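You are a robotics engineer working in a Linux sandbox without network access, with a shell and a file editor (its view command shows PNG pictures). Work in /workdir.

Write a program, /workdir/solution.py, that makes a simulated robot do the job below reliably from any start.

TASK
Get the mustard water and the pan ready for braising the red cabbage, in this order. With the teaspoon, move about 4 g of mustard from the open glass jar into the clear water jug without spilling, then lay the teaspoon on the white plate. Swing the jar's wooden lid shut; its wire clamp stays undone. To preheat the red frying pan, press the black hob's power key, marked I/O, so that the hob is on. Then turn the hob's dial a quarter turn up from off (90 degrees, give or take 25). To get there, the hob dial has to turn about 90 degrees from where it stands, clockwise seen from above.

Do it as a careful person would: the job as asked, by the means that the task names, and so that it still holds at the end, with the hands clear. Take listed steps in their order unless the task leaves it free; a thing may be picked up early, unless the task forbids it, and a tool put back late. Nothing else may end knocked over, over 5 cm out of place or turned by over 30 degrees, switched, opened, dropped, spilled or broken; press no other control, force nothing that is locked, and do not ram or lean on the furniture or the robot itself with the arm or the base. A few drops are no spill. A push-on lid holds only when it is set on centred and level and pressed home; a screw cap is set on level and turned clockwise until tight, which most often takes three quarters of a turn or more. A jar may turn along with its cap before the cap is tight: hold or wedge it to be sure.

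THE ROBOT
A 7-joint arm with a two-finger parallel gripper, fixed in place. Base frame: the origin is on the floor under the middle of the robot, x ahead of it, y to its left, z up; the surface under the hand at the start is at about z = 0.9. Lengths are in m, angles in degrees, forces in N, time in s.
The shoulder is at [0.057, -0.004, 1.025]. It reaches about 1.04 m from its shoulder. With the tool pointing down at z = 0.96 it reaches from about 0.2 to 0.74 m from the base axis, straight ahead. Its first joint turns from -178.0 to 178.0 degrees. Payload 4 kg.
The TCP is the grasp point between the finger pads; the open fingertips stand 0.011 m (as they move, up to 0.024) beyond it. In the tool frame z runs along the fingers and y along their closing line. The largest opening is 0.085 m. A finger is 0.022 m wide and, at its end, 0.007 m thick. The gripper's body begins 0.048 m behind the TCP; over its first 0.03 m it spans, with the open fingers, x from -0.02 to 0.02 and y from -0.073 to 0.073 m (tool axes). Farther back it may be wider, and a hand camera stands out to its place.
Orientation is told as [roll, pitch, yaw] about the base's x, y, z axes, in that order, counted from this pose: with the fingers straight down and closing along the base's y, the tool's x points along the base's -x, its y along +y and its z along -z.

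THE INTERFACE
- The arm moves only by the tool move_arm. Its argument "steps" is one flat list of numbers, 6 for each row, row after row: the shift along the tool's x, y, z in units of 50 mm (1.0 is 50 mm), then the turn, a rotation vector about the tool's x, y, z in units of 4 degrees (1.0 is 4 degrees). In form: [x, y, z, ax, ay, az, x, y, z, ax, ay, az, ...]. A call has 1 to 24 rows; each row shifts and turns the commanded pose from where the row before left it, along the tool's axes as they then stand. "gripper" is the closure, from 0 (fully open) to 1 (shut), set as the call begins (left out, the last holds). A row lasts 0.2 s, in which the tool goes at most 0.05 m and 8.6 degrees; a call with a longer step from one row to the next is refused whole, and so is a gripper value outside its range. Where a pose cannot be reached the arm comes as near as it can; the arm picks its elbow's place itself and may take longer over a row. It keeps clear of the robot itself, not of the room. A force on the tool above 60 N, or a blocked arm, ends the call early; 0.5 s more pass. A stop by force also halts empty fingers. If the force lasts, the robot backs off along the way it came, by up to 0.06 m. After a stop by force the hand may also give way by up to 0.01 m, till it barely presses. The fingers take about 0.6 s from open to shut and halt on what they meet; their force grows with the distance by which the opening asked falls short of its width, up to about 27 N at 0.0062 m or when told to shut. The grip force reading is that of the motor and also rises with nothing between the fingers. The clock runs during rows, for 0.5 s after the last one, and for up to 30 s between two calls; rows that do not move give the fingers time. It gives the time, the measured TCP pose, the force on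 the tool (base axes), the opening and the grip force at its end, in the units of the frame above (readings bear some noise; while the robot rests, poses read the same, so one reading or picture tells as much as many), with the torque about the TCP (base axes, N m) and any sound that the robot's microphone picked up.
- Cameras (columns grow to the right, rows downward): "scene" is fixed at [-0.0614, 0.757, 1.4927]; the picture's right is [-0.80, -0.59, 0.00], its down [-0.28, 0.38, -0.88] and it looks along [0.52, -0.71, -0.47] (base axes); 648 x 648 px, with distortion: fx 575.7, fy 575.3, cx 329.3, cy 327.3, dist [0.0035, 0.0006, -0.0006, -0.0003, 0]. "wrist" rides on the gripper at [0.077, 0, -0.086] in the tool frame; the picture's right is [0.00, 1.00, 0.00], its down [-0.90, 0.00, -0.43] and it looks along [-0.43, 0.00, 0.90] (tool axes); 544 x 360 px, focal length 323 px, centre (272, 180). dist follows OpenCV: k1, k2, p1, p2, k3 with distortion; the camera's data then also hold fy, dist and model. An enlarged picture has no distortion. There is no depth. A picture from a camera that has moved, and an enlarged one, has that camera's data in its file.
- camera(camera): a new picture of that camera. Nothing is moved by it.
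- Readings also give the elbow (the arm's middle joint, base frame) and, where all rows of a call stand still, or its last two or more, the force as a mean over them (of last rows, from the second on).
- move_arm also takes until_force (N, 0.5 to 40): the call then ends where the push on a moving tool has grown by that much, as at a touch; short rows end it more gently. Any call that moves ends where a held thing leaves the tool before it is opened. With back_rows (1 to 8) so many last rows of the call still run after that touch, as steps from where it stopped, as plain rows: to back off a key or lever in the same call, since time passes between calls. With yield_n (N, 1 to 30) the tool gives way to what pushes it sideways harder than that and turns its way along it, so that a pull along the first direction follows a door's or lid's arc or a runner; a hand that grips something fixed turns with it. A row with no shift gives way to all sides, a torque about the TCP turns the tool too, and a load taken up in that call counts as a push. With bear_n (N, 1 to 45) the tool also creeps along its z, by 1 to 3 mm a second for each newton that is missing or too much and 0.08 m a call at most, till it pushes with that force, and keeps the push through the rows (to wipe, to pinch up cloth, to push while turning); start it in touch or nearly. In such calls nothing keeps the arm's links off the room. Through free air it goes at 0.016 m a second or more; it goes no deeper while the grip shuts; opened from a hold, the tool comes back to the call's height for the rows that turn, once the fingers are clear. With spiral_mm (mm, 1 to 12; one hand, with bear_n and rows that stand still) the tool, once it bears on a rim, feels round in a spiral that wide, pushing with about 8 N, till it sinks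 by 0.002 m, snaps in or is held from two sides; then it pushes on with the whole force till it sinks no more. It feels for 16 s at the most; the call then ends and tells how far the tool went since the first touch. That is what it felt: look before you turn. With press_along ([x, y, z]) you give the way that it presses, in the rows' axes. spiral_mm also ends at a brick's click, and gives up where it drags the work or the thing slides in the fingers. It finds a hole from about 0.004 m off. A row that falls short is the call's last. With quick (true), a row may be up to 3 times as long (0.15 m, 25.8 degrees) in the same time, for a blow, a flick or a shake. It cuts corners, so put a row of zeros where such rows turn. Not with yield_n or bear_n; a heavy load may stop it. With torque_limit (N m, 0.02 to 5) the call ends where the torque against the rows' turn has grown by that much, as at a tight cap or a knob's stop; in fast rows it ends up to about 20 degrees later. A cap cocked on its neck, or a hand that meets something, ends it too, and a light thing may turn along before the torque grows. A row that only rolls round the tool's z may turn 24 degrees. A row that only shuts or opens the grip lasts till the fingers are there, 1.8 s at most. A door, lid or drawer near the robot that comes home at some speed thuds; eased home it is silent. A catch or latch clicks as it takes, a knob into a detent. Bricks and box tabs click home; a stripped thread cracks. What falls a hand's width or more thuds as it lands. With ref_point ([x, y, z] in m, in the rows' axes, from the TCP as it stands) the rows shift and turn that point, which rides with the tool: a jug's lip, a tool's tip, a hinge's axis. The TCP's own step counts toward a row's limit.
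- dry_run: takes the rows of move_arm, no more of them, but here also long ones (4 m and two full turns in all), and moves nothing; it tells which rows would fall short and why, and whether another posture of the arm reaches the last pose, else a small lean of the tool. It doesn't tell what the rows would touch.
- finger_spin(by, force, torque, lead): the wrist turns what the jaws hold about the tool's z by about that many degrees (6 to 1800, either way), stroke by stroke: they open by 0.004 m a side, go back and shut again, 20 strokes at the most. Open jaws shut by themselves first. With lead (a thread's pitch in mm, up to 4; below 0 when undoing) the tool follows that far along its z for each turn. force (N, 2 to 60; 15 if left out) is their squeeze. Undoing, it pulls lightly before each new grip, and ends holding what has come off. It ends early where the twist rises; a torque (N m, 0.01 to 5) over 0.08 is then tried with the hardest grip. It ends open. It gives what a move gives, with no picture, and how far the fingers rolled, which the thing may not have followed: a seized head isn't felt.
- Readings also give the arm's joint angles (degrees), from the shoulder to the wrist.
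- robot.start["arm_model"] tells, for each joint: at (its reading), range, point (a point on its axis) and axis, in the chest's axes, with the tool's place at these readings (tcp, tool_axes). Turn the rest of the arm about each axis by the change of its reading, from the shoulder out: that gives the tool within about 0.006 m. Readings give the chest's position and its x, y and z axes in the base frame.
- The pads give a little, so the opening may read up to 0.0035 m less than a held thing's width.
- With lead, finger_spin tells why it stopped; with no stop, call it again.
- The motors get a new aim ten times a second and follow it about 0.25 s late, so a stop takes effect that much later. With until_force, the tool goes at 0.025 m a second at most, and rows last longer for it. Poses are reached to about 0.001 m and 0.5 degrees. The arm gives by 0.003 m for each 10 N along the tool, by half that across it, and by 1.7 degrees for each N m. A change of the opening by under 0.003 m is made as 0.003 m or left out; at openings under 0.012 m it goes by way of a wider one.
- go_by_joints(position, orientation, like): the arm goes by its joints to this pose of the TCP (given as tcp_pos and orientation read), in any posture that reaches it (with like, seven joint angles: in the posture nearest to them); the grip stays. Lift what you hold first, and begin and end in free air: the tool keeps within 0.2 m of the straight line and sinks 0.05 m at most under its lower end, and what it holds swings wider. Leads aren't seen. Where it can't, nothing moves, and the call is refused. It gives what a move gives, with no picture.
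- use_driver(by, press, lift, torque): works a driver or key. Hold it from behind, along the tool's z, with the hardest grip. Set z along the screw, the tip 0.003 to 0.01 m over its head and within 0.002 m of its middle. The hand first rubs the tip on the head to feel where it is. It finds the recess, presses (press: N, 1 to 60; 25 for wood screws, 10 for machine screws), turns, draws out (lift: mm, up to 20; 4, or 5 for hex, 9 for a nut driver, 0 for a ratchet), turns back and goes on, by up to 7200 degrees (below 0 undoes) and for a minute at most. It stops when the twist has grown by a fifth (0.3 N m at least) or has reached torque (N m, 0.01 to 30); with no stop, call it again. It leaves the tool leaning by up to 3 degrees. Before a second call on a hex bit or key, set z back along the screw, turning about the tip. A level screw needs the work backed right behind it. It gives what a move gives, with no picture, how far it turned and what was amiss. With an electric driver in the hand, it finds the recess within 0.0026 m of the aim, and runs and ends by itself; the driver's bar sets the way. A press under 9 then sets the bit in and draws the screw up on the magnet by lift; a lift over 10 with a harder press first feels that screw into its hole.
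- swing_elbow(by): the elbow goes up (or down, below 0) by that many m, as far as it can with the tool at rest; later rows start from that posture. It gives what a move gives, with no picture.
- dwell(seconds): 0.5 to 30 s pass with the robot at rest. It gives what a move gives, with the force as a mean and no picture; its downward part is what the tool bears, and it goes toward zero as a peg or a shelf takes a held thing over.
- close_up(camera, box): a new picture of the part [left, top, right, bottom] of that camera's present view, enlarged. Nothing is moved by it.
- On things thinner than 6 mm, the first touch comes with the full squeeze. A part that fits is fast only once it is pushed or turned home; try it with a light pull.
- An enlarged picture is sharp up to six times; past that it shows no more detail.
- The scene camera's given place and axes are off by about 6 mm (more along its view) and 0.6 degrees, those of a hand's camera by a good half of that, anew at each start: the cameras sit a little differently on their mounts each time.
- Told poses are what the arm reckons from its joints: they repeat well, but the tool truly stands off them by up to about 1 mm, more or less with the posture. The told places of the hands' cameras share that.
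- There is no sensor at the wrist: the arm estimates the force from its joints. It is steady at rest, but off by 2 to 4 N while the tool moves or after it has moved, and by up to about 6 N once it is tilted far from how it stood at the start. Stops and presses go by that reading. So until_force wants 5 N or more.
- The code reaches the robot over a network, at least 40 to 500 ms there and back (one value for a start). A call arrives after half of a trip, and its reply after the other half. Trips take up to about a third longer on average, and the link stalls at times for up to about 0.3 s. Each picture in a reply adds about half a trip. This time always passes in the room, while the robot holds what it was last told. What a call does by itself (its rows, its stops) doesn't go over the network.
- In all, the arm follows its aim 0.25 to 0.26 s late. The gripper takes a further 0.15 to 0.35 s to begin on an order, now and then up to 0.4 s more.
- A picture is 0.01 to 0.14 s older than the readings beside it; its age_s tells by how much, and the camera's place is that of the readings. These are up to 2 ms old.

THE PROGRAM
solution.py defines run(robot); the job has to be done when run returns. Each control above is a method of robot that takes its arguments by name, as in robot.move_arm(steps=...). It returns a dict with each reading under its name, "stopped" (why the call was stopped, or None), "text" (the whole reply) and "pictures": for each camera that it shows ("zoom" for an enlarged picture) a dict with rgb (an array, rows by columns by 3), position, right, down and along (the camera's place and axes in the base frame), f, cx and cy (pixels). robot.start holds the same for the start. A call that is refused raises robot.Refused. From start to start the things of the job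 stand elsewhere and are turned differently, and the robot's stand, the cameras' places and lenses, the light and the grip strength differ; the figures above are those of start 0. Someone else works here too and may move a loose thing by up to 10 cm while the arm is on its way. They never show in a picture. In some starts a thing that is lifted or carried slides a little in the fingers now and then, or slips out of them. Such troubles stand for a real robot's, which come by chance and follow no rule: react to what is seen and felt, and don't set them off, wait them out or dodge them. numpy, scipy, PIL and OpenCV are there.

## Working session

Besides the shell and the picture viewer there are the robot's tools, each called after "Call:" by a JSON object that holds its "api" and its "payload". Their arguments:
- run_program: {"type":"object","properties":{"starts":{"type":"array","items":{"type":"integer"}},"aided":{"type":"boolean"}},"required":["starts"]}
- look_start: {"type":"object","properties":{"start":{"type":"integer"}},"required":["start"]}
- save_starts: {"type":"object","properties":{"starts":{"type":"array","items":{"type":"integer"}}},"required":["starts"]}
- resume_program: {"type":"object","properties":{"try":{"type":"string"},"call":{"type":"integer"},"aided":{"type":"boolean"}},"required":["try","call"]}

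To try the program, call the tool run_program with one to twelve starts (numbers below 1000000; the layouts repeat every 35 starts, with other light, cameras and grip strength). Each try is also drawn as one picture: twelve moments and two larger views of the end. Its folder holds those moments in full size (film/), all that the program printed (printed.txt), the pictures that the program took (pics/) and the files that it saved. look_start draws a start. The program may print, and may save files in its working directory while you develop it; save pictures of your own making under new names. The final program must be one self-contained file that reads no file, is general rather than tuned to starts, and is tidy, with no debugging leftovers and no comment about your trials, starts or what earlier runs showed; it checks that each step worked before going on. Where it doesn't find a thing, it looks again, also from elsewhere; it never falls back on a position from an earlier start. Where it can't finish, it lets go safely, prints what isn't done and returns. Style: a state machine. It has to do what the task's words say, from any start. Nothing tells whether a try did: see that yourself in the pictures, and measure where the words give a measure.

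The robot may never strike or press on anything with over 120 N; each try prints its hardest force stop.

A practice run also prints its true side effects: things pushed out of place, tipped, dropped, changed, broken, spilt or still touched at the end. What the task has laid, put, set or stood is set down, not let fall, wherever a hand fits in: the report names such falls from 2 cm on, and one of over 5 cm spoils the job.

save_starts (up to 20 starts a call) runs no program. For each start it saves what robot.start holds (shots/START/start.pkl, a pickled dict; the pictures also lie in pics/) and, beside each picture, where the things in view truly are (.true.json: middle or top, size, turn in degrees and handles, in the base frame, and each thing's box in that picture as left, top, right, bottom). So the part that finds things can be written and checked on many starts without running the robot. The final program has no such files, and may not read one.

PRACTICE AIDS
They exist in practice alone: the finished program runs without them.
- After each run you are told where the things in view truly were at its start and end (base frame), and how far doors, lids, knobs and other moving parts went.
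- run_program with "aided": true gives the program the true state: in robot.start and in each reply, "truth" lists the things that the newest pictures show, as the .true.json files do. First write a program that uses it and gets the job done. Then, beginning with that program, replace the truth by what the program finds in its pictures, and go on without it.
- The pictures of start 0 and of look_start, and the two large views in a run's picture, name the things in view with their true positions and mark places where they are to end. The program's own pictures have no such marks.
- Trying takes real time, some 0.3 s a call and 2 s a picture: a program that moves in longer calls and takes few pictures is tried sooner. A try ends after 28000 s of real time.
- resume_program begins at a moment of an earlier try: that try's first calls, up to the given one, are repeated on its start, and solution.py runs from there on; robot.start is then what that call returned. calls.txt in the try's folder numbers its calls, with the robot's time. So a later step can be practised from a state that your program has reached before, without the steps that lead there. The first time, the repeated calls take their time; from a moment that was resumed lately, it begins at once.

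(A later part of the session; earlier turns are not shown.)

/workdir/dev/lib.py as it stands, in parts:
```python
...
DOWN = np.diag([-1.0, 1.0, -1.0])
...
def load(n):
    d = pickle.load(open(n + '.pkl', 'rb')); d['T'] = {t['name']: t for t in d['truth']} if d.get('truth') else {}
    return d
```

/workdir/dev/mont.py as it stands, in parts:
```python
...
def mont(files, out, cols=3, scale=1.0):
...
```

```bash
cd /workdir && cat dev/a1.py dev/m1.py dev/lib.py dev/mont.py; nproc; free -g
```

```text
import pickle, json
np.set_printoptions(precision=4, suppress=True, linewidth=200)
BOWL_HEIGHT = 9.6 * MM
JAR_RIM, JUG_RIM, PLATE_TOP, PANEL = COUNTER + 0.113, COUNTER + 0.145, COUNTER + 0.02, COUNTER + 0.052
SIGHT = vec(-np.sin(np.radians(LENS_TILT)), 0, np.cos(np.radians(LENS_TILT)))
LOG = open('log.txt', 'w')
def log(*a): print(*a, file=LOG, flush=True)

class Aided:
    def __init__(s, robot):
        s.robot = robot; s.arm = Arm(robot); s.T = {}; s.n = 0; s.lean = 60
        s.learn(robot.start)
        note = s.arm.note
        def logged(r):
            note(r); log('  t', r['t'], s.arm.pose.p, 'q', r['joint angles'], 'w', r['width'], 'F', r['force'], r['stopped'] or '', [l for l in r['text'].split('\n') if 'heard' in l or 'short' in l] or '')
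        s.arm.note = logged
    def learn(s, r):
        for t in r.get('truth') or []:
            old = s.T.get(t['name'])
            if old and apart(vec(*old['centre']), vec(*t['centre'])) > 0.004 and t['name'] != 'teaspoon': log('MOVED', t['name'], old['centre'], t['centre'], old.get('yaw'), t.get('yaw'))
            s.T[t['name']] = t
    def snap(s, name, point=None, size=None, cam='wrist'):
        if point is None: r = s.robot.camera(camera=cam); pic = r['pictures'][cam]
        else:
            if cam == 'wrist':
                tool = s.arm.pose; c = tool.inverse().apply(point) - LENS
                z = c @ SIGHT; u = 272 + 323.4 * c[1] / z; v = 180 + 323.4 * (c @ vec(-SIGHT[2], 0, SIGHT[0])) / z
                h = min(180, max(30, size / 2 * 323.4 / z)); w = h * 544 / 360
                u = np.clip(u, w, 544 - w); v = np.clip(v, h, 360 - h)
            else:
                c = s.robot.start['pictures']['scene']; d = point - c['position']; z = d @ c['along']
                u = c['cx'] + c['f'] * (d @ c['right']) / z; v = c['cy'] + c['f'] * (d @ c['down']) / z; w = h = size / 2 * c['f'] / z
                u = np.clip(u, w, 648 - w); v = np.clip(v, h, 648 - h)
            r = s.robot.close_up(camera=cam, box=[int(u - w), int(v - h), int(u + w), int(v + h)]); pic = r['pictures']['zoom']
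        s.learn(r); s.n += 1; name = '%02d_%s' % (s.n, name)
        cv2.imwrite(name + '.png', pic['rgb'][:, :, ::-1])
        pickle.dump(dict(pic=pic, p=s.arm.pose.p, R=s.arm.pose.R, truth=list(s.T.values()), fresh=[t['name'] for t in r.get('truth') or []], width=s.arm.width), open(name + '.pkl', 'wb'))
        log(name, {k: s.T['teaspoon'].get(k) for k in ('centre', 'yaw', 'tilt')} if 'teaspoon' in s.T else '')
    def spoon(s):
        t = s.T['teaspoon']; Q = lying(vec(*t['centre']), t['yaw'], t['tilt'])
        return Q @ Pose(vec(0.0475, 0, 0.0026), np.eye(3))
    def jar(s): t = s.T['clip-top mustard jar']; return lying(at_height(t['centre'], JAR_RIM), t['yaw'])
    def jug(s): return at_height(s.T['water jug']['centre'], JUG_RIM)
    def plate(s): return at_height(s.T['side plate']['centre'], PLATE_TOP)
    def obstacles(s): return [(s.jug(), 0.11), (at_height(s.jar().p, 1.07), 0.1)]
    def rise(s): s.arm.rise()
    def view(s, point, dist):
        options = [hand(LENS + dist * SIGHT, point, bearing(point), lean) for lean in np.arange(5.5, 60, 2)]
        pose = max(options, key=lambda t: min(s.arm.ease(t), 0.5) - 0.1 * np.linalg.norm(t.R @ SIGHT + UP))
        s.arm.travel(pose)
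    def survey(s):
        for az, lean in ((50, 42), (5, 42), (-40, 42), (-40, 24), (5, 24), (50, 24)):
            s.arm.travel(hand(LENS, at_height(SHOULDER + 0.42 * heading(az), 1.45), az, lean)); s.snap('look')
    def grasp_pose(s, spoon): return hand(LOWER_CORNER, spoon.apply(vec(-0.0625, 0, -BOWL_HEIGHT + MM)), spoon.yaw, s.lean)
    def stage(s):
        a = s.arm; sp = s.spoon(); mid = sp.apply(vec(-0.0525, 0, 0)); jar = s.jar().p
        best = None
        for share in np.linspace(0, 1, 9):
            spot = at_height(mid + (jar - mid) * share, mid[2])
            if (share and apart(spot, jar) < 0.22) or (share and apart(spot, s.jug()) < 0.19): continue
            for yaw in range(-180, 180, 10):
                goal = lying(spot + 0.0525 * heading(yaw), yaw)
                score = s.arm.ease(s.grasp_pose(goal), s.obstacles()) - apart(spot, mid) - abs(wrap(yaw - sp.yaw)) / 1000
                if best is None or score > best[0]: best = score, spot, yaw
        _, spot, yaw = best; by = wrap(yaw - sp.yaw); log('stage', mid, sp.yaw, '->', best)
        first = min((sp.yaw, sp.yaw + 180), key=lambda h: max(abs(wrap(h - bearing(mid))), abs(wrap(h + by - bearing(spot)))) + 500 * (abs(wrap(h - bearing(mid)) + by - wrap(bearing(spot) - bearing(mid))) > 170))
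        pick = hand(FINGERTIP, at_height(mid, COUNTER + 2 * MM), first, 0); put = hand(FINGERTIP, at_height(spot, COUNTER + 2 * MM), first + by, 0)
        a.travel(pick.shifted(0.035 * UP)); s.snap('pick')
        if apart(s.spoon().p, sp.p) > 0.005: log('SPOON MOVED'); s.rise(); return
        a.move(pick.shifted(0.008 * UP), gripper=0.7); a.touch(-0.015 * UP); z = a.pose.p[2] + 2 * MM; log('touch', a.pose.p[2] - 0.924)
        a.move(a.pose.shifted(2 * MM * UP)); a.grip(1.0); a.move(a.pose.shifted(0.015 * UP), step=0.01); s.snap('picked')
        a.follow(a.way_to(Pose(at_height(put.p, z + 0.015), put.R), step=0.02)); s.snap('carried')
        a.move(Pose(at_height(put.p, z), put.R), step=0.005); a.grip(0.7); a.move(a.pose.shifted(0.03 * UP)); a.rise(gripper=0.0)
    def take(s):
        a = s.arm
        for attempt in range(5):
            mid = s.spoon().apply(vec(-0.0475, 0, 0)); s.view(mid, 0.33); s.snap('spoon'); s.snap('spoon_z', mid, 0.18)
            sp = s.spoon(); g = s.grasp_pose(sp); e = s.arm.ease(g, s.obstacles()); log('ease', e, posture(g))
            if e < 0.3:
                try: s.stage()
                except Trouble as t: log('TROUBLE', t); a.grip(0.7); a.rise(gripper=0.0)
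                continue
            a.travel(g.shifted(0.04 * UP)); s.snap('hover')
            if apart(s.spoon().p, sp.p) > 0.005: log('SPOON MOVED'); s.rise(); continue
            a.move(g.shifted(0.007 * UP), gripper=0.7); a.touch(-0.015 * UP); log('touch', a.pose.p - g.p)
            a.move(a.pose.shifted(2 * MM * UP)); a.grip(1.0)
            s.snap('gripped', sp.apply(vec(-0.015, 0, 0)), 0.07)
            s.hold = a.pose.inverse() @ s.spoon(); log('hold', s.hold.p, a.width)
            a.move(a.pose.shifted(0.05 * UP), step=0.015); s.inhand('lifted')
            if a.width > 0.004: return
            a.grip(0); s.rise()
    def inhand(s, name, size=0.07):
        s.snap(name, (s.arm.pose @ s.hold).apply(vec(-0.012, 0, 0)), size)
        rel = (s.arm.pose @ s.hold).inverse() @ s.spoon()
        log('slide', rel.p * 1000, Rotation.from_matrix(rel.R).as_rotvec(degrees=True).round(1))
    def tool(s, spoon): return spoon @ s.hold.inverse()
    def scoop_way(s, jar, yaw, depth):
        at = lambda x, z, pitch: s.tool(lying(jar + x * MM * heading(yaw) + z * MM * UP, yaw, pitch))
        way = [(4.5, -21, 41), (3, -18, 38), (2, -15, 35), (1.5, -12, 30), (1, -9, 25), (0.5, -6, 20), (0, -3, 15), (0, 2, 11), (-1, 7, 5), (0, 14, 0), (0, 22, 0), (0, 30, 0), (0, 35, 0), (0, 35, 0)]
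        return at(0, 35, 38), at(min(4.5, 3.5 * (depth - 10) / 9), -depth, max(38, 38 + (depth - 19) * 1.3)), [at(*w) for w in way if w[1] > 1 - depth]
    def pour_way(s, start, jug, yaw):
        over, tipped = s.tool(lying(jug + 0.04 * UP, yaw)), s.tool(lying(jug - 0.01 * UP, yaw, 75))
        high = Pose(at_height(start.p, max(start.p[2], over.p[2])), start.R)
        return straight(start, high, 0.02, 5) + around(high, over, 0.03, 5, s.hold.p, 0) + straight(over, tipped, 0.03, 8, s.hold.p)
    def plan_pour(s, start, joints, sides=(1, -1)):
        jug = s.jug()
        options = [(min(0.8, s.arm.ease_along(s.pour_way(start, jug, bearing(jug) + side * rel), joints)) - abs(rel - 70) / 500, bearing(jug) + side * rel) for side in sides for rel in (40, 55, 70, 85, 100)]
        return max(options)
    def plan(s):
        jar = s.jar(); best = None
        for rel in (20, 30, 10, -20, -30):
            yaw = bearing(jar.p) + rel
            if abs(wrap(yaw - jar.yaw - 90)) > 45: continue
            over, deep, out = s.scoop_way(jar.p, yaw, 19)
            qs = s.arm.chain.track(posture(over), [over, deep] + out); e = min(s.arm.chain.ease(q, [(s.jug(), 0.11)]) for q in qs)
            score, jug_yaw = s.plan_pour(out[-1], qs[-1], [np.sign(rel)]); score = min(score, e); log('plan', rel, e, score, jug_yaw - bearing(s.jug()))
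            if best is None or score > best[0]: best = score, yaw
            if score > 0.6: break
        return best[1]
    def scoop(s, depth, pause=1.0):
        a = s.arm; s.jar_yaw = yaw = s.plan()
        for k in range(3):
            jar = s.jar(); over, deep, out = s.scoop_way(jar.p, yaw, depth)
            a.travel(over.shifted(0.05 * UP), pivot=s.hold.p); s.snap('before_jar'); s.inhand('before_jar_z', 0.12)
            a.move(over, step=0.015); a.settle(over); s.inhand('over_jar', 0.1)
            if apart(jar.p, s.jar().p) < 0.003: break
        a.move(deep, step=0.006, pivot=s.hold.p); a.wait(pause); s.inhand('dipped', 0.1)
        a.follow(out); a.wait(1.0); s.inhand('scooped', 0.07)
    def dump(s, k):
        a = s.arm; P = s.jar().p + vec(-0.2, -0.03 + 0.05 * k, 0); yaw = s.jar_yaw + 5
        a.move(a.pose.shifted(0.03 * UP), step=0.01)
        a.move(s.tool(lying(at_height(P, 1.08), yaw, 0)), step=0.015, pivot=s.hold.p); s.inhand('level', 0.07)
        a.move(s.tool(lying(at_height(P, 0.97), yaw, 20)), step=0.015, pivot=s.hold.p)
        a.move(s.tool(lying(at_height(P, 0.95), yaw, 75)), step=0.015, pivot=s.hold.p); a.wait(3)
        s.puddles = getattr(s, 'puddles', []) + [at_height(P, 0.905)]
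        a.move(s.tool(lying(at_height(P - 0.05 * heading(yaw), 1.03), yaw, 40)), step=0.025, pivot=s.hold.p); s.snap('puddle', s.puddles[-1], 0.08)
    def pour(s):
        a = s.arm; score, yaw = s.plan_pour(a.pose, a.joints); log('pour plan', score, yaw - bearing(s.jug()))
        a.move(Pose(at_height(a.pose.p, a.pose.p[2] + 0.045), a.pose.R), step=0.01)
        jug = s.jug()
        a.follow(around(a.pose, s.tool(lying(jug + 0.045 * UP, yaw)), 0.018, 3.5, s.hold.p, 0)); s.snap('before_jug')
        for k in range(3):
            jug = s.jug()
            a.move(s.tool(lying(jug + 0.035 * UP, yaw)), step=0.012, pivot=s.hold.p); s.snap('over_jug'); s.inhand('over_jug_z', 0.07)
            if apart(jug, s.jug()) < 0.005: break
        a.move(s.tool(lying(jug + 0.012 * UP, yaw, 20)), step=0.012, pivot=s.hold.p); s.snap('in_jug')
        a.move(s.tool(lying(jug - 0.01 * UP, yaw, 75)), step=0.015, spin=5, pivot=s.hold.p); a.wait(3); s.inhand('poured', 0.07)
        a.move(s.tool(lying(jug + 0.06 * UP, yaw, 45)), step=0.015, pivot=s.hold.p); s.snap('after_jug')
    def lay(s):
        a = s.arm
        for k in range(3):
            plate = s.plate(); obstacles = s.obstacles() + [(at_height(vec(*s.T['hob power key']['centre']) + vec(0.15, -0.105, 0), 1.04), 0.2)]
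            down = lambda yaw, z: s.tool(lying(at_height(plate + 0.0475 * heading(yaw), z), yaw))
            yaw = max(range(-180, 180, 10), key=lambda y: s.arm.ease(down(y, 0.916), obstacles) - abs(wrap(y - bearing(plate))) / 1000); log('lay', yaw, s.arm.ease(down(yaw, 0.916), obstacles))
            a.travel(s.tool(lying(at_height(plate, 1.10), yaw, 35)), 0.04, pivot=s.hold.p); s.snap('before_plate')
            a.move(down(yaw, 0.96), step=0.02, pivot=s.hold.p); s.snap('over_plate'); s.inhand('over_plate_z')
            if apart(plate, s.plate()) < 0.01: break
            a.move(Pose(at_height(a.pose.p, TRAVEL_HEIGHT), a.pose.R))
        a.move(down(yaw, 0.93), step=0.01); a.touch(-0.025 * UP, 5); log('plate touch', (a.pose @ s.hold).p); s.inhand('on_plate')
        a.move(a.pose.shifted(MM * UP)); a.grip(0.7); a.move(a.pose.shifted(0.03 * UP), step=0.015); a.rise(gripper=0.0)
        s.view(s.plate(), 0.33); s.snap('laid'); s.snap('laid_z', s.plate(), 0.2)
    def lid(s):
        a = s.arm; s.view(s.jar().p, 0.25); s.snap('jar'); s.snap('jar_z', s.jar().p, 0.16); jar = s.jar()
        def at(angle, u=0.05, w=0.038):
            c, sn = np.cos(np.radians(angle)), np.sin(np.radians(angle))
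            return hand(vec(0, 0, 0.018), jar.apply(vec(0.0412 - u * c + w * sn, 0, -0.012 + u * sn + w * c)), jar.yaw + 115, 45)
        out = at(150).shifted(0.04 * jar.R[:, 0])
        a.travel(Pose(at_height(out.p, TRAVEL_HEIGHT), out.R)); s.snap('before_lid'); a.move(out, step=0.02, gripper=1.0); s.snap('at_lid'); s.snap('at_lid_s', jar.p, 0.25, 'scene')
        a.move(at(150), step=0.01)
        a.follow([at(angle) for angle in range(145, 20, -6)]); s.snap('pushed_s', jar.p, 0.25, 'scene')
        s.view(s.jar().p, 0.25); a.grip(0.0); s.snap('shut'); s.snap('shut_z', s.jar().p, 0.16); log('lid', s.T['wooden jar lid']['now'])
    def hob(s):
        a = s.arm; key, dial = vec(*s.T['hob power key']['centre']), vec(*s.T['hob dial']['pivot']); mid = (key + dial) / 2
        s.view(mid, 0.28); s.snap('hob')
        lean = next(l for l in (0, 10, 20, 30) if s.arm.ease(hand(FINGERTIP, key + 0.03 * UP, bearing(key), l)) > 0.3)
        press = hand(FINGERTIP if lean == 0 else LOWER_CORNER, key, bearing(key), lean)
        a.travel(press.shifted(0.06 * UP)); s.snap('over_key'); a.move(press.shifted(0.012 * UP), gripper=1.0); a.touch(-0.02 * UP); a.move(a.pose.shifted(0.03 * UP)); a.rise(gripper=0.0)
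        s.view(mid, 0.28); s.snap('hob_on'); s.snap('hob_on_z', mid, 0.08); s.snap('dial_z', dial, 0.08)
        at = lambda by, lean: hand(vec(0, 0, 0.012), dial + 0.018 * UP, bearing(dial) + 45 - by, lean)
        lean = next(l for l in (10, 15, 20, 25, 30, 35, 40) if min(s.arm.ease(at(b, l)) for b in (0, 90)) > 0.4); log('dial lean', lean)
        a.travel(at(0, lean).shifted(0.04 * UP)); s.snap('over_dial'); a.grip(0.35, 1); a.move(at(0, lean), step=0.012); a.grip(1.0); log('dial width', a.width)
        a.follow([at(b, lean) for b in list(range(6, 91, 6)) + [90]]); a.grip(0.35); a.move(a.pose.shifted(0.04 * UP), step=0.015); a.rise(gripper=0.0)
        s.view(mid, 0.28); s.snap('turned'); s.snap('turned_z', dial, 0.08); log('dial', s.T['hob dial']['now'])
def run(robot):
    s = Aided(robot)
    s.survey()
    s.view(at_height(s.jug(), 0.94), 0.38); s.snap('jug')
    s.view(s.jar().p, 0.25); s.snap('jar'); s.snap('jar_z', s.jar().p, 0.16)
    s.take(); s.scoop(19); s.pour(); s.lay(); s.lid(); s.hob()
import numpy as np, cv2, pickle, json
from scipy.spatial.transform import Rotation as Rot
np.set_printoptions(precision=4, suppress=True, linewidth=160)
DOWN = np.diag([-1.0, 1.0, -1.0])
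def rx(a): return Rot.from_euler('x', a, degrees=True).as_matrix()
def ry(a): return Rot.from_euler('y', a, degrees=True).as_matrix()
def rz(a): return Rot.from_euler('z', a, degrees=True).as_matrix()
def ori(yaw=0, pitch=0, roll=0): return rz(yaw) @ ry(pitch) @ rx(roll) @ DOWN
def rpy(R): return Rot.from_matrix(R @ DOWN.T).as_euler('xyz', degrees=True)
def V(*a): return np.array(a, float)
CAM = V(0.077, 0, -0.086)
CAM_ALONG = V(-0.4314, 0, 0.9022)

class Arm:
    def __init__(s, robot):
        s.robot = robot; s.take(robot.start); s.n = 0
    def take(s, r):
        s.last = r
        s.p = np.array(r['tcp_pos'], float)
        s.R = Rot.from_euler('xyz', r['orientation'], degrees=True).as_matrix() @ DOWN
        return r
    def rows(s, poses):
        p, R, out = s.p, s.R, []
        for q, Q in poses:
            out.append(np.r_[R.T @ (q - p) / 0.05, Rot.from_matrix(R.T @ Q).as_rotvec(degrees=True) / 4])
            p, R = q, Q
        return out
    def line(s, p0, R0, p1, R1, step=0.04, turn=7.5, ref=None):
        ref = np.zeros(3) if ref is None else ref
        rv = Rot.from_matrix(R0.T @ R1).as_rotvec()
        a, b = p0 + R0 @ ref, p1 + R1 @ ref
        d = np.linalg.norm(b - a) + np.linalg.norm(rv) * np.linalg.norm(ref)
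        n = int(max(1, np.ceil(d / step), np.ceil(np.degrees(np.linalg.norm(rv)) / turn)))
        out = []
        for k in range(1, n + 1):
            Q = R0 @ Rot.from_rotvec(rv * k / n).as_matrix()
            out.append((a + (b - a) * k / n - Q @ ref, Q))
        return out
    def run(s, poses, **kw):
        for i in range(0, len(poses), 24):
            rows = s.rows(poses[i:i + 24])
            r = s.take(s.robot.move_arm(steps=[float(x) for x in np.concatenate(rows)], **kw))
            if r['stopped']: print('STOPPED', r['stopped']); break
        return r
    def go(s, p, R=None, step=0.04, turn=7.5, ref=None, **kw):
        R = s.R if R is None else R
        r = s.run(s.line(s.p, s.R, np.array(p, float), R, step, turn, ref), **kw)
        e = np.linalg.norm(s.p - p); a = np.degrees(Rot.from_matrix(s.R.T @ R).magnitude())
        print('go', np.array(p), rpy(R).round(1), 'err %.1f mm %.1f deg' % (e * 1000, a), 'F', r['force'], 'w', r['width'], 'q', r['joint angles'], 't', r['t'])
        return r
    def grip(s, g, n=5):
        return s.take(s.robot.move_arm(steps=[0.0] * 6 * n, gripper=g))
    def aim(s, target, dist, yaw=0, pitch=0, roll=0):
        R = ori(yaw, pitch, roll)
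        return s.go(np.array(target) - R @ (CAM + CAM_ALONG * dist), R)
    def snap(s, name, cam='wrist', box=None):
        r = s.robot.camera(camera=cam) if box is None else s.robot.close_up(camera=cam, box=[int(b) for b in box])
        pic = r['pictures'].get('zoom') or r['pictures'][cam]
        cv2.imwrite(name + '.png', pic['rgb'][:, :, ::-1])
        pickle.dump(dict(pic=pic, p=s.p, R=s.R, truth=r.get('truth')), open(name + '.pkl', 'wb'))
        return pic
def project(pic, P):
    d = np.asarray(P, float) - pic['position']
    z = d @ pic['along']
    return np.stack([pic['cx'] + pic['f'] * (d @ pic['right']) / z, pic['cy'] + pic['f'] * (d @ pic['down']) / z], -1)
def things(r):
    t = r['truth']
    t = t['things'] if isinstance(t, dict) else t
    return {x['name']: x for x in t}
def zoom(arm, name, P, size, cam='scene'):
    pic = arm.robot.camera(camera=cam)['pictures'][cam]
    u, v = project(pic, P); h = size / 2 * pic['f'] / ((np.array(P) - pic['position']) @ pic['along'])
    H, W = pic['rgb'].shape[:2]
    return arm.snap(name, cam, [max(0, u - h), max(0, v - h), min(W, u + h), min(H, v + h)])
def dirv(az): return V(np.cos(np.radians(az)), np.sin(np.radians(az)), 0)
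def tilted(az, th):
    d = dirv(az); t = np.radians(th)
    z = np.cos(t) * V(0, 0, -1) + np.sin(t) * d; x = np.cos(t) * d + np.sin(t) * V(0, 0, 1)
    return np.c_[x, np.cross(z, x), z]
def joints_to(a, p, R, like):
    r = a.take(a.robot.go_by_joints(position=[float(x) for x in p], orientation=[float(x) for x in rpy(R)], like=[float(x) for x in like]))
    print('joints', p, r['stopped'], r['joint angles'], r['t'], a.p)
    return r
SH = V(0.06, 0, 1.0247); L1, L2, L3 = 0.4207, 0.3144, 0.3095
def posture(p, R):
    w = p - L3 * R[:, 2] - SH
    D = np.linalg.norm(w)
    q1 = np.degrees(np.arctan2(w[1], w[0]))
    q4 = np.arccos(np.clip((D * D - L1 * L1 - L2 * L2) / (2 * L1 * L2), -1, 1))
    q2 = np.arctan2(np.hypot(w[0], w[1]), w[2]) - np.arctan2(L2 * np.sin(q4), L1 + L2 * np.cos(q4))
    M = (rz(q1) @ ry(np.degrees(q2 + q4))).T @ R @ rz(180)
    a, b, c = Rot.from_matrix(M).as_euler('ZYZ', degrees=True)
    return np.array([q1, np.degrees(q2), 0, np.degrees(q4), -a, b, -c]), D
def viewpose(target, dist, az, tilt):
    R = tilted(az, tilt)
    return np.array(target) - R @ (CAM + CAM_ALONG * dist), R
def plane(pic, origin, ex, ey, nx, ny):
    """rectify: pixel (i,j) -> origin + i*ex + j*ey"""
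    M = np.array([pic['right'], pic['down'], pic['along']])
    Kc = np.array([[pic['f'], 0, pic['cx'] - 0.5], [0, pic['f'], pic['cy'] - 0.5], [0, 0, 1]])
    H = Kc @ M @ np.c_[ex, ey, origin - pic['position']]
    return cv2.warpPerspective(pic['rgb'], H, (nx, ny), flags=cv2.INTER_CUBIC | cv2.WARP_INVERSE_MAP)
def gridview(pic, c, ex, ey, hx, hy, res, every=0.01):
    nx, ny = int(2 * hx / res) + 1, int(2 * hy / res) + 1
    im = plane(pic, c - hx * ex - hy * ey, ex * res, ey * res, nx, ny)[:, :, ::-1].copy()
    for a in np.arange(-int(hx / every), int(hx / every) + 1) * every:
        i = int(round((a + hx) / res)); cv2.line(im, (i, 0), (i, 8), (255, 0, 0), 1); cv2.putText(im, '%d' % round(a * 1000), (i - 10, 20), 0, 0.35, (255, 0, 0))
        for b in np.arange(-int(hy / every), int(hy / every) + 1) * every:
            cv2.circle(im, (i, int(round((b + hy) / res))), 1, (255, 0, 0))
    for b in np.arange(-int(hy / every), int(hy / every) + 1) * every:
        cv2.putText(im, '%d' % round(b * 1000), (2, int(round((b + hy) / res)) + 4), 0, 0.35, (255, 0, 0))
    return im
def load(n):
    d = pickle.load(open(n + '.pkl', 'rb')); d['T'] = {t['name']: t for t in d['truth']} if d.get('truth') else {}
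    return d
import sys, cv2, numpy as np
def mont(files, out, cols=3, scale=1.0):
    ims=[cv2.imread(f) if isinstance(f,str) else f for f in files]
    h=max(i.shape[0] for i in ims); w=max(i.shape[1] for i in ims)
    rows=(len(ims)+cols-1)//cols
    M=np.zeros((rows*h,cols*w,3),np.uint8)
    for k,i in enumerate(ims):
        M[(k//cols)*h:(k//cols)*h+i.shape[0],(k%cols)*w:(k%cols)*w+i.shape[1]]=i
    if scale!=1: M=cv2.resize(M,None,fx=scale,fy=scale,interpolation=cv2.INTER_AREA if scale<1 else cv2.INTER_CUBIC)
    cv2.imwrite(out,M)
if __name__=='__main__':
    mont(sys.argv[4:],sys.argv[1],int(sys.argv[2]),float(sys.argv[3]))
2
               total        used        free      shared  buff/cache   available
Mem:               3           0           3           0           0           3
Swap:              0           0           0
```

```bash
cd /workdir && ls runs/010_start2 runs/008_start0 runs/009_start0 | grep -v '\.pkl' | tr '\n' ' '; python3 dev/mont.py view/a.png 3 1 runs/010_start2/0[1-6]_look.png; python3 - <<'E'
import sys; sys.path.insert(0,'dev')
from lib import *
d=load('runs/010_start2/08_jar')
for t in d['truth']: print(t)
E
```

```text
runs/008_start0: calls.txt film film.png hob.png jar.png jar_z.png jug.png look0.png look1.png look2.png look3.png pics plate.png printed.txt solution.py spoon.png spoon_z.png  runs/009_start0: 01_look.png 02_look.png 03_look.png 04_look.png 05_look.png 06_look.png 07_jug.png 08_jar.png 09_jar_z.png 10_spoon.png 11_spoon_z.png 12_pick.png 13_picked.png 14_carried.png 15_spoon.png 16_spoon_z.png 17_hover.png 18_gripped.png 19_lifted.png 20_before_jar.png 21_before_jar_z.png 22_over_jar.png 23_dipped.png 24_scooped.png 25_before_jug.png 26_over_jug.png 27_over_jug_z.png 28_in_jug.png 29_poured.png 30_after_jug.png 31_before_plate.png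 32_over_plate.png 33_over_plate_z.png 34_on_plate.png 35_laid.png 36_laid_z.png 37_jar.png 38_jar_z.png 39_before_lid.png 40_at_lid.png 41_at_lid_s.png 42_pushed_s.png 43_shut.png 44_shut_z.png 45_hob.png 46_hob_on.png 47_hob_on_z.png 48_dial_z.png calls.txt film film.png log.txt pics printed.txt solution.py  runs/010_start2: 01_look.png 02_look.png 03_look.png 04_look.png 05_look.png 06_look.png 07_jug.png 08_jar.png 09_jar_z.png 10_spoon.png 11_spoon_z.png 12_pick.png 13_picked.png 14_carried.png 15_spoon.png 16_spoon_z.png 17_hover.png 18_gripped.png 19_lifted.png 20_before_jar.png 21_before_jar_z.png 22_over_jar.png 23_dipped.png 24_scooped.png 25_level.png 26_dumped.png calls.txt film film.png log.txt pics printed.txt solution.py {'name': 'teaspoon', 'centre': [0.296, 0.474, 0.907], 'size': [0.14, 0.029, 0.014], 'yaw': -48.0, 'tilt': 0, 'foot_top_z': [0.9, 0.914], 'handles': [[0.283, 0.488, 0.907]]}
{'name': 'clip-top mustard jar', 'centre': [0.65, 0.351, 0.957], 'size': [0.084, 0.065, 0.112], 'yaw': -76.0, 'tilt': 0, 'foot_top_z': [0.901, 1.013]}
{'name': 'water jug', 'centre': [0.316, 0.108, 0.972], 'size': [0.173, 0.12, 0.145], 'yaw': -161.0, 'tilt': 0, 'foot_top_z': [0.9, 1.045], 'handles': [[0.24, 0.082, 0.98]]}
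{'name': 'side plate', 'centre': [0.348, -0.113, 0.91], 'size': [0.2, 0.197, 0.02], 'yaw': -91.0, 'tilt': 0, 'foot_top_z': [0.9, 0.92]}
{'name': 'wooden jar lid', 'centre': [0.67, 0.272, 1.022], 'handles': [[0.672, 0.265, 1.031]], 'moves': 'turns', 'axis': [0.97, 0.25, 0.0], 'pivot': [0.66, 0.311, 1.001], 'now': 125.0, 'shut_open': [0.0, 125.0]}
{'name': 'hob power key', 'centre': [0.587, -0.145, 0.952], 'handles': [[0.587, -0.145, 0.953]], 'moves': 'slides', 'axis': [0.0, 0.0, -1.0], 'now': -0.0, 'shut_open': [0.0, 0.002]}
{'name': 'hob dial', 'centre': [0.587, -0.335, 0.965], 'handles': [[0.587, -0.335, 0.969]], 'moves': 'turns', 'axis': [0.0, 0.0, -1.0], 'pivot': [0.587, -0.335, 0.953], 'now': 0.0, 'shut_open': [0.0, 235.0]}
{'name': 'silicone turner', 'centre': [0.647, -0.015, 0.908], 'size': [0.325, 0.068, 0.016], 'yaw': 180.0, 'tilt': 0, 'foot_top_z': [0.9, 0.916], 'handles': [[0.575, -0.015, 0.908]]}
{'name': 'heap of mustard', 'centre': [0.595, 0.294, 0.927], 'corners': [[0.619, 0.287, 0.931], [0.601, 0.317, 0.931], [0.57, 0.299, 0.931], [0.593, 0.269, 0.926]], 'top_z': 0.957}
{'name': 'wire clamp lever', 'centre': [0.637, 0.401, 1.017], 'handles': [[0.636, 0.405, 1.033]], 'moves': 'turns', 'axis': [0.97, 0.25, 0.0], 'pivot': [0.64, 0.39, 1.001], 'now': 155.0, 'shut_open': [0.0, 155.0]}
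{'name': 'wire clamp loop', 'centre': [0.634, 0.413, 1.006], 'handles': [[0.629, 0.432, 1.008]], 'moves': 'turns', 'axis': [-0.97, -0.25, 0.0], 'pivot': [0.637, 0.401, 1.005], 'now': 235.0, 'shut_open': [0.0, 235.0]}
{'name': 'wire clamp bow', 'centre': [0.63, 0.427, 1.007], 'moves': 'slides', 'axis': [-0.25, 0.96, 0.1], 'now': -0.0, 'shut_open': [0.0, 0.009]}
{'name': 'hot dog bun', 'centre': [0.656, 0.24, 0.931], 'corners': [[0.703, 0.296, 0.91], [0.667, 0.316, 0.945], [0.604, 0.186, 0.945], [0.642, 0.167, 0.917]], 'top_z': 0.964}
{'name': 'little mustard dish', 'centre': [0.595, 0.293, 0.918], 'size': [0.06, 0.06, 0.035], 'yaw': -92.0, 'tilt': 0, 'foot_top_z': [0.901, 0.936]}
{'name': 'frankfurter sausage', 'centre': [0.65, 0.247, 0.927], 'corners': [[0.69, 0.314, 0.926], [0.678, 0.32, 0.926], [0.61, 0.18, 0.926], [0.622, 0.174, 0.927]], 'top_z': 0.937}
{'name': 'burlap cloth', 'centre': [0.664, 0.329, 0.901], 'corners': [[0.862, 0.222, 0.901], [0.715, 0.55, 0.901], [0.467, 0.436, 0.901], [0.617, 0.109, 0.901]], 'top_z': 0.902, 'own_corners': [[0.467, 0.436, 0.901], [0.617, 0.109, 0.901], [0.862, 0.222, 0.901], [0.715, 0.55, 0.901]], 'lies_open': 1.0}
```

View /workdir/view/a.png

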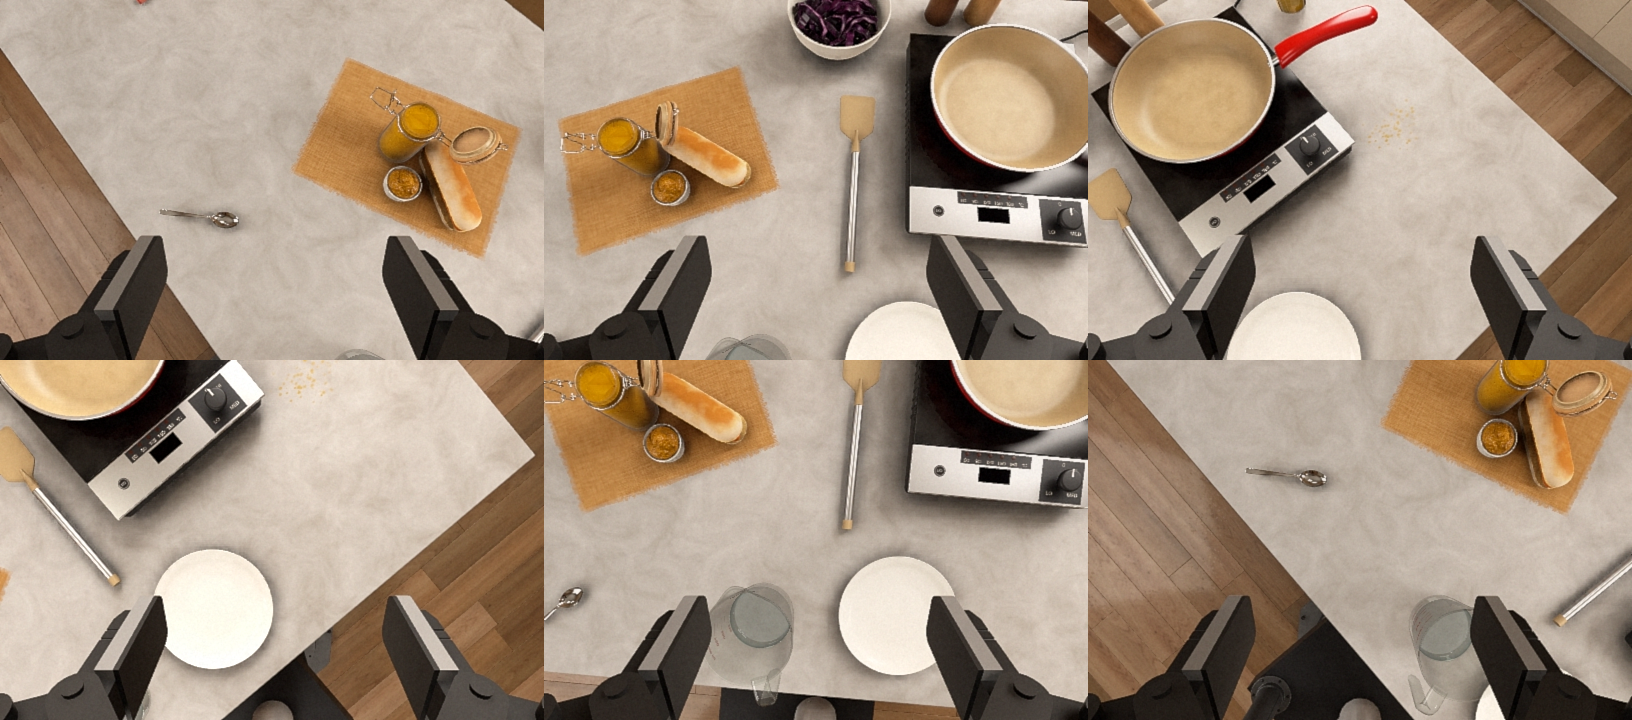

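```bash
cd /workdir && r=runs/009_start0; python3 dev/mont.py view/a.png 4 0.75 $r/07*.png $r/08*.png $r/09*.png $r/10*.png $r/11*.png $r/12*.png $r/17*.png $r/18*.png $r/19*.png $r/2[0-9]*.png $r/30*.png
```

```text
(no output)
```

View /workdir/view/a.png

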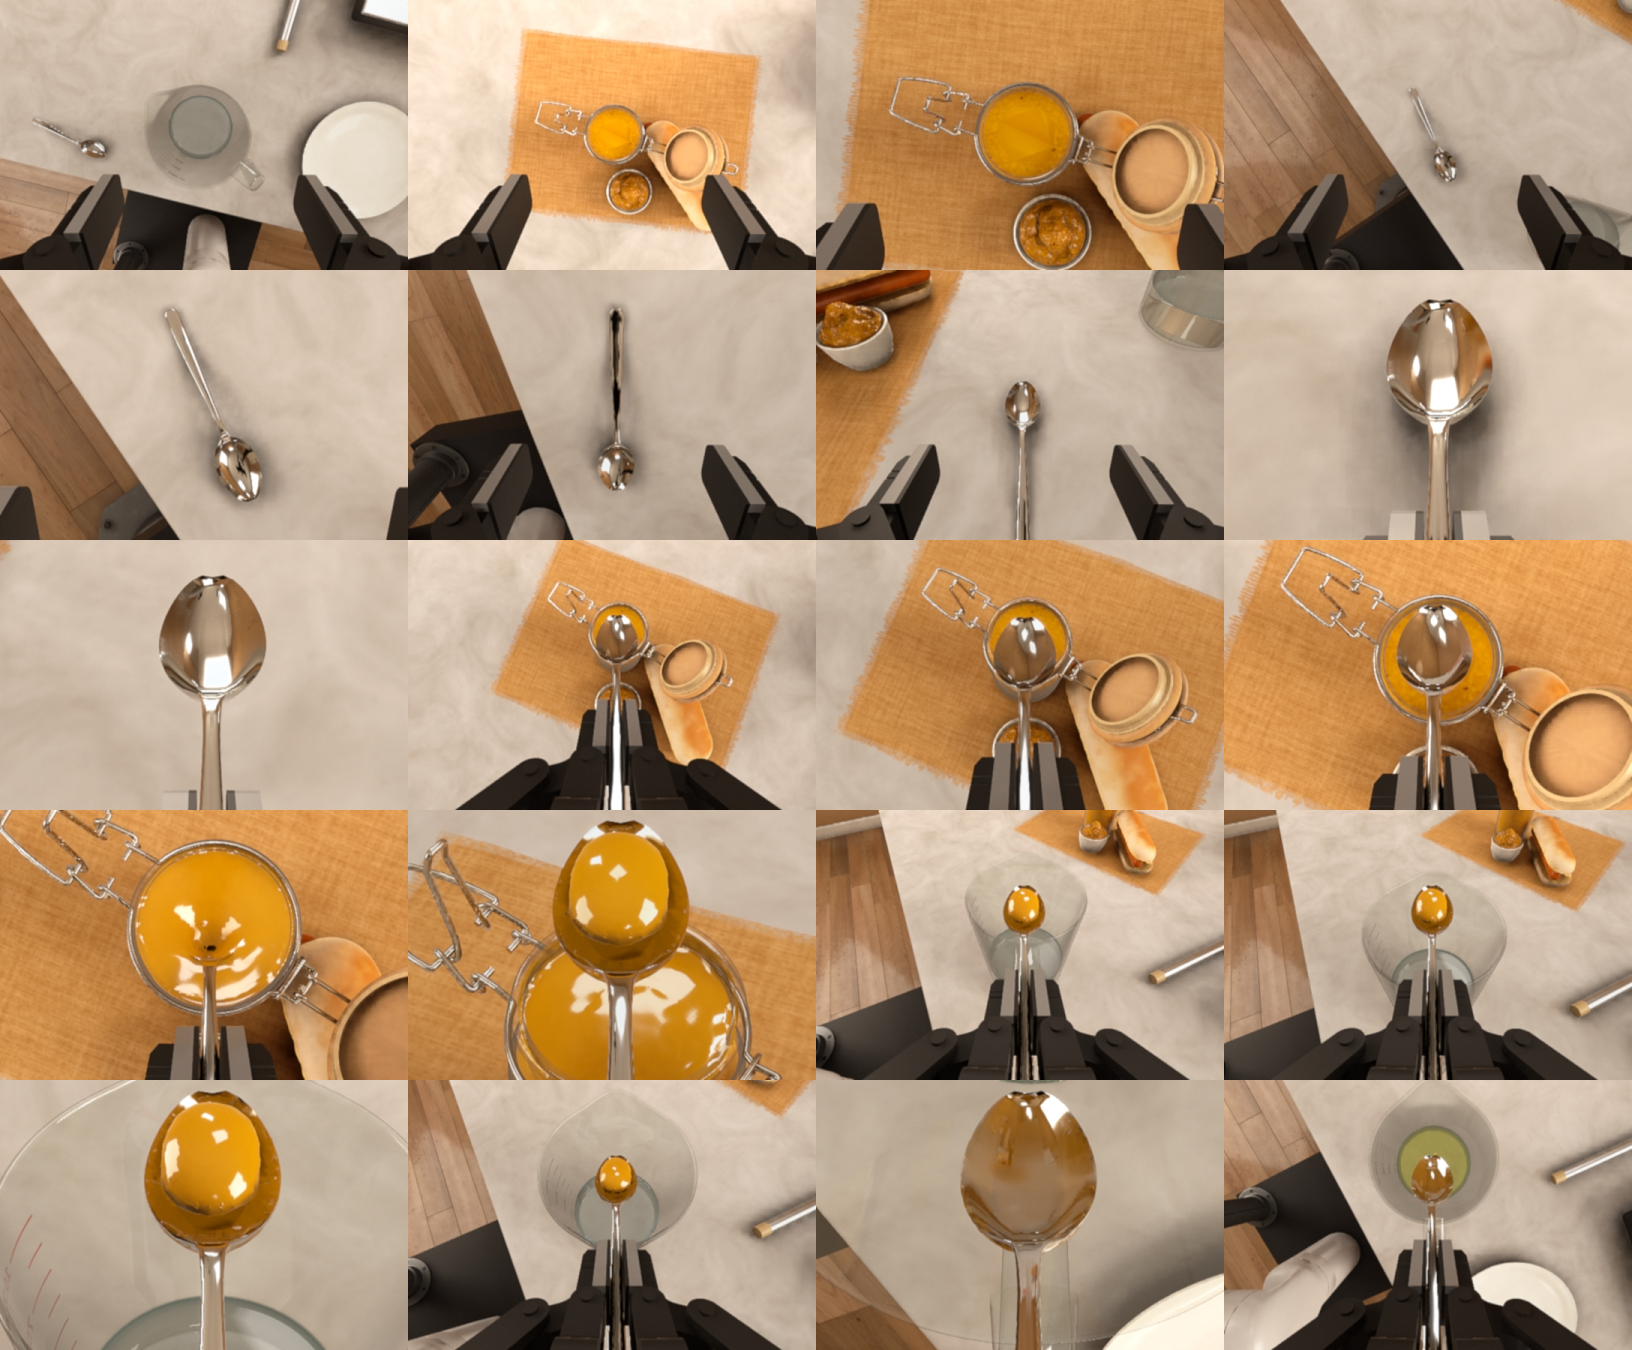

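```bash
cd /workdir && cat > dev/f1.py <<'E'
import sys; sys.path.insert(0,'dev')
from lib import *
import glob
from mont import mont
ims=[]
for r in ['010_start2','011_start9']:
    A=np.array([load(f[:-4])['pic']['rgb'] for f in sorted(glob.glob('runs/%s/0[1-6]_look.pkl'%r))])
    m=np.sort(A,0)[-2][:,:,::-1]
    m=(255*(m/255.)**0.6).astype(np.uint8)
    for x0 in (0,354):
        c=cv2.resize(m[215:360,x0:x0+190],None,fx=4,fy=4,interpolation=cv2.INTER_CUBIC)
        for x in range(0,190,10):
            for y in range(5,145,10): cv2.circle(c,(x*4+2,y*4+2),1,(0,0,255))
        for x in range(0,190,20): cv2.putText(c,str(x+x0),(x*4-8,12),0,0.4,(255,0,0))
        for y in range(5,145,20): cv2.putText(c,str(y+215),(2,y*4+6),0,0.4,(255,0,0))
        ims.append(c)
mont(ims,'view/a.png',2)
d=load('runs/010_start2/01_look'); p=d['pic']
print(d['R'].T@(p['position']-d['p']), d['R'].T@np.c_[p['right'],p['down'],p['along']], {k:v for k,v in p.items() if k!='rgb'})
E
python3 dev/f1.py
```

```text
[ 0.0764  0.0001 -0.0867] [[ 0.0006 -0.9023 -0.4312]
 [ 1.      0.0008 -0.0004]
 [ 0.0006 -0.4313  0.9022]] {'position': array([0.3292, 0.3209, 1.4504]), 'right': array([ 0.7699, -0.6381,  0.0038]), 'down': array([-0.6112, -0.7392, -0.2832]), 'along': array([ 0.1835,  0.2158, -0.959 ]), 'f': 323.4, 'cx': 272.0, 'cy': 180.0, 'age_s': 0.056}
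```

View /workdir/view/a.png

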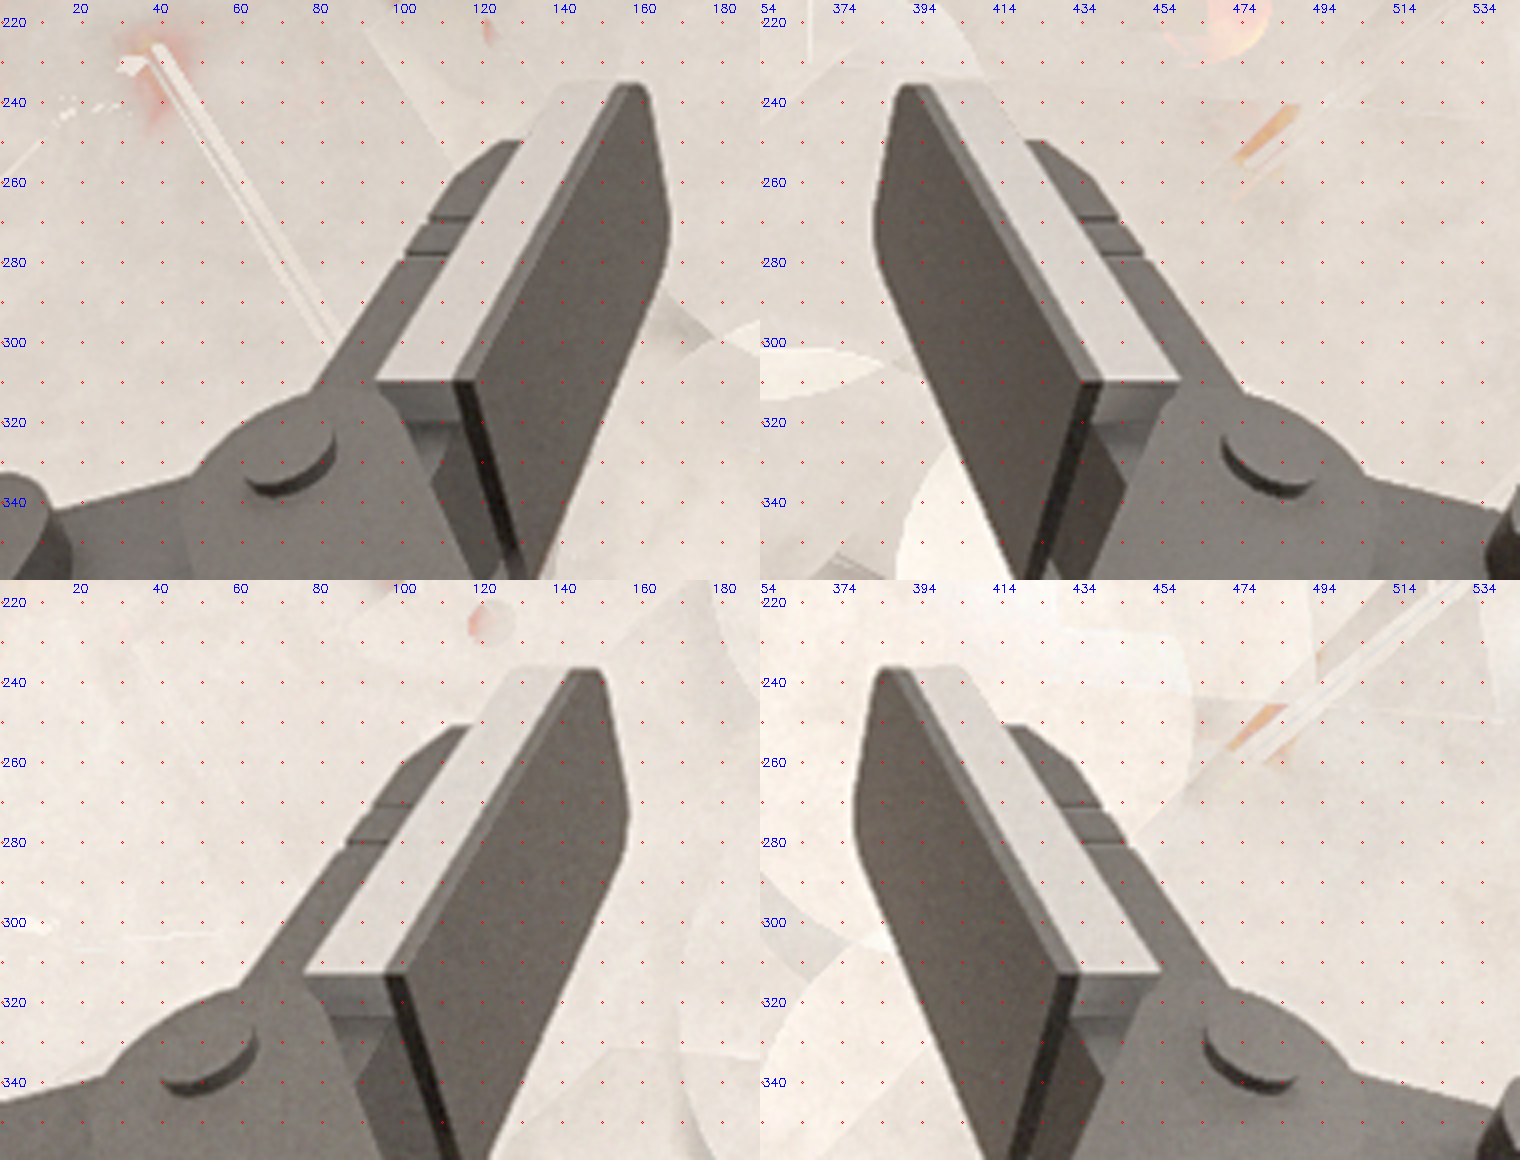

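```bash
cd /workdir && python3 dev/mont.py view/a.png 5 0.6 $(for i in $(seq 0 19); do ls shots/$i/pics/*wrist.png; done); python3 - <<'E'
import sys; sys.path.insert(0,'dev')
from lib import *
import glob
for f in sorted(glob.glob('runs/01*/0[14]_look.pkl'))[:10]+sorted(glob.glob('runs/009_start0/2*.pkl')):
    d=load(f[:-4]); p=d['pic']
    M=d['R'].T@np.c_[p['right'],p['down'],p['along']]
    print(f[5:], d['R'].T@(p['position']-d['p']), M[:,2], M[0,0].round(4), p['rgb'].shape, p['f'], d['width'])
for i in range(3):
    s=pickle.load(open('shots/%d/start.pkl'%i,'rb')); p=s['pictures']['wrist']; R=Rot.from_euler('xyz', s['orientation'], degrees=True).as_matrix() @ DOWN
    print(R.T@(p['position']-s['tcp_pos']), R.T@p['along'], s['width'], s['tcp_pos'], s['orientation'])
E
```

```text
010_start1/01_look.pkl [ 0.0763 -0.0001 -0.0867] [-0.4283  0.0014  0.9036] -0.0006 (360, 544, 3) 323.4 0.0853
010_start1/04_look.pkl [ 0.0765  0.0005 -0.0861] [-0.4303 -0.0013  0.9026] -0.0004 (360, 544, 3) 323.4 0.0853
010_start2/01_look.pkl [ 0.0764  0.0001 -0.0867] [-0.4312 -0.0004  0.9022] 0.0006 (360, 544, 3) 323.4 0.0852
010_start2/04_look.pkl [ 0.0769  0.0007 -0.086 ] [-0.4315  0.0011  0.9021] 0.0015 (360, 544, 3) 323.4 0.0852
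010_start3/01_look.pkl [ 0.0763 -0.0001 -0.0867] [-0.4288  0.0015  0.9033] -0.0009 (360, 544, 3) 323.4 0.0851
010_start3/04_look.pkl [ 0.0765  0.0006 -0.0859] [-0.4315 -0.0012  0.9022] -0.0013 (360, 544, 3) 323.4 0.0851
010_start4/01_look.pkl [ 0.0764 -0.0001 -0.0864] [-0.431  -0.0003  0.9023] 0.0026 (360, 544, 3) 323.4 0.0852
010_start4/04_look.pkl [ 0.0767  0.0006 -0.0862] [-0.4296  0.0003  0.9031] -0.0 (360, 544, 3) 323.4 0.0852
010_start5/01_look.pkl [ 0.0772 -0.0004 -0.0859] [-0.4307 -0.0026  0.9025] -0.0015 (360, 544, 3) 323.4 0.0853
010_start5/04_look.pkl [ 0.0764 -0.0003 -0.0866] [-0.432  -0.0011  0.9018] -0.0005 (360, 544, 3) 323.4 0.0853
009_start0/20_before_jar.pkl [ 0.0773  0.0002 -0.0858] [-0.4301  0.0006  0.9027] 0.0029 (360, 544, 3) 323.4 0.0071
009_start0/21_before_jar_z.pkl [ 0.0773  0.0002 -0.0857] [-0.4302  0.0007  0.9027] 0.0025 (360, 544, 3) 480.7 0.0071
009_start0/22_over_jar.pkl [ 0.0774 -0.0001 -0.0862] [-0.4289  0.0016  0.9033] 0.0029 (360, 544, 3) 576.4 0.0071
009_start0/23_dipped.pkl [ 0.0775 -0.     -0.0863] [-0.4287  0.0011  0.9034] 0.0036 (360, 544, 3) 576.4 0.0071
009_start0/24_scooped.pkl [ 0.0772 -0.0001 -0.0856] [-0.4299 -0.0007  0.9029] 0.0024 (360, 544, 3) 1047.3 0.0071
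009_start0/25_before_jug.pkl [ 0.0773  0.0002 -0.0857] [-0.4297 -0.0003  0.903 ] 0.0018 (360, 544, 3) 323.4 0.0071
009_start0/26_over_jug.pkl [ 0.077   0.0003 -0.0857] [-0.4297  0.0001  0.9029] 0.0024 (360, 544, 3) 323.4 0.0071
009_start0/27_over_jug_z.pkl [ 0.077   0.0004 -0.0858] [-0.4296  0.0001  0.9029] 0.0025 (360, 544, 3) 1047.3 0.0071
009_start0/28_in_jug.pkl [ 0.0773  0.0003 -0.0857] [-0.4296  0.0009  0.903 ] 0.0027 (360, 544, 3) 323.4 0.0071
009_start0/29_poured.pkl [ 0.0773  0.0004 -0.0865] [-0.4297  0.0017  0.903 ] 0.0023 (360, 544, 3) 1047.3 0.0071
[ 0.0758  0.0005 -0.0862] [-0.4314  0.0005  0.9022] 0.0853 [0.3796, -0.2593, 1.1988] [0.0, 0.0, 0.0]
[ 0.0777 -0.0005 -0.0861] [-0.4318  0.0016  0.9019] 0.0853 [0.3391, 0.1628, 1.2659] [0.0, 0.0, 0.0]
[ 0.0771 -0.0004 -0.0863] [-0.4295 -0.0006  0.9031] 0.0852 [0.3726, 0.0551, 1.233] [0.1, -0.1, 0.0]
```

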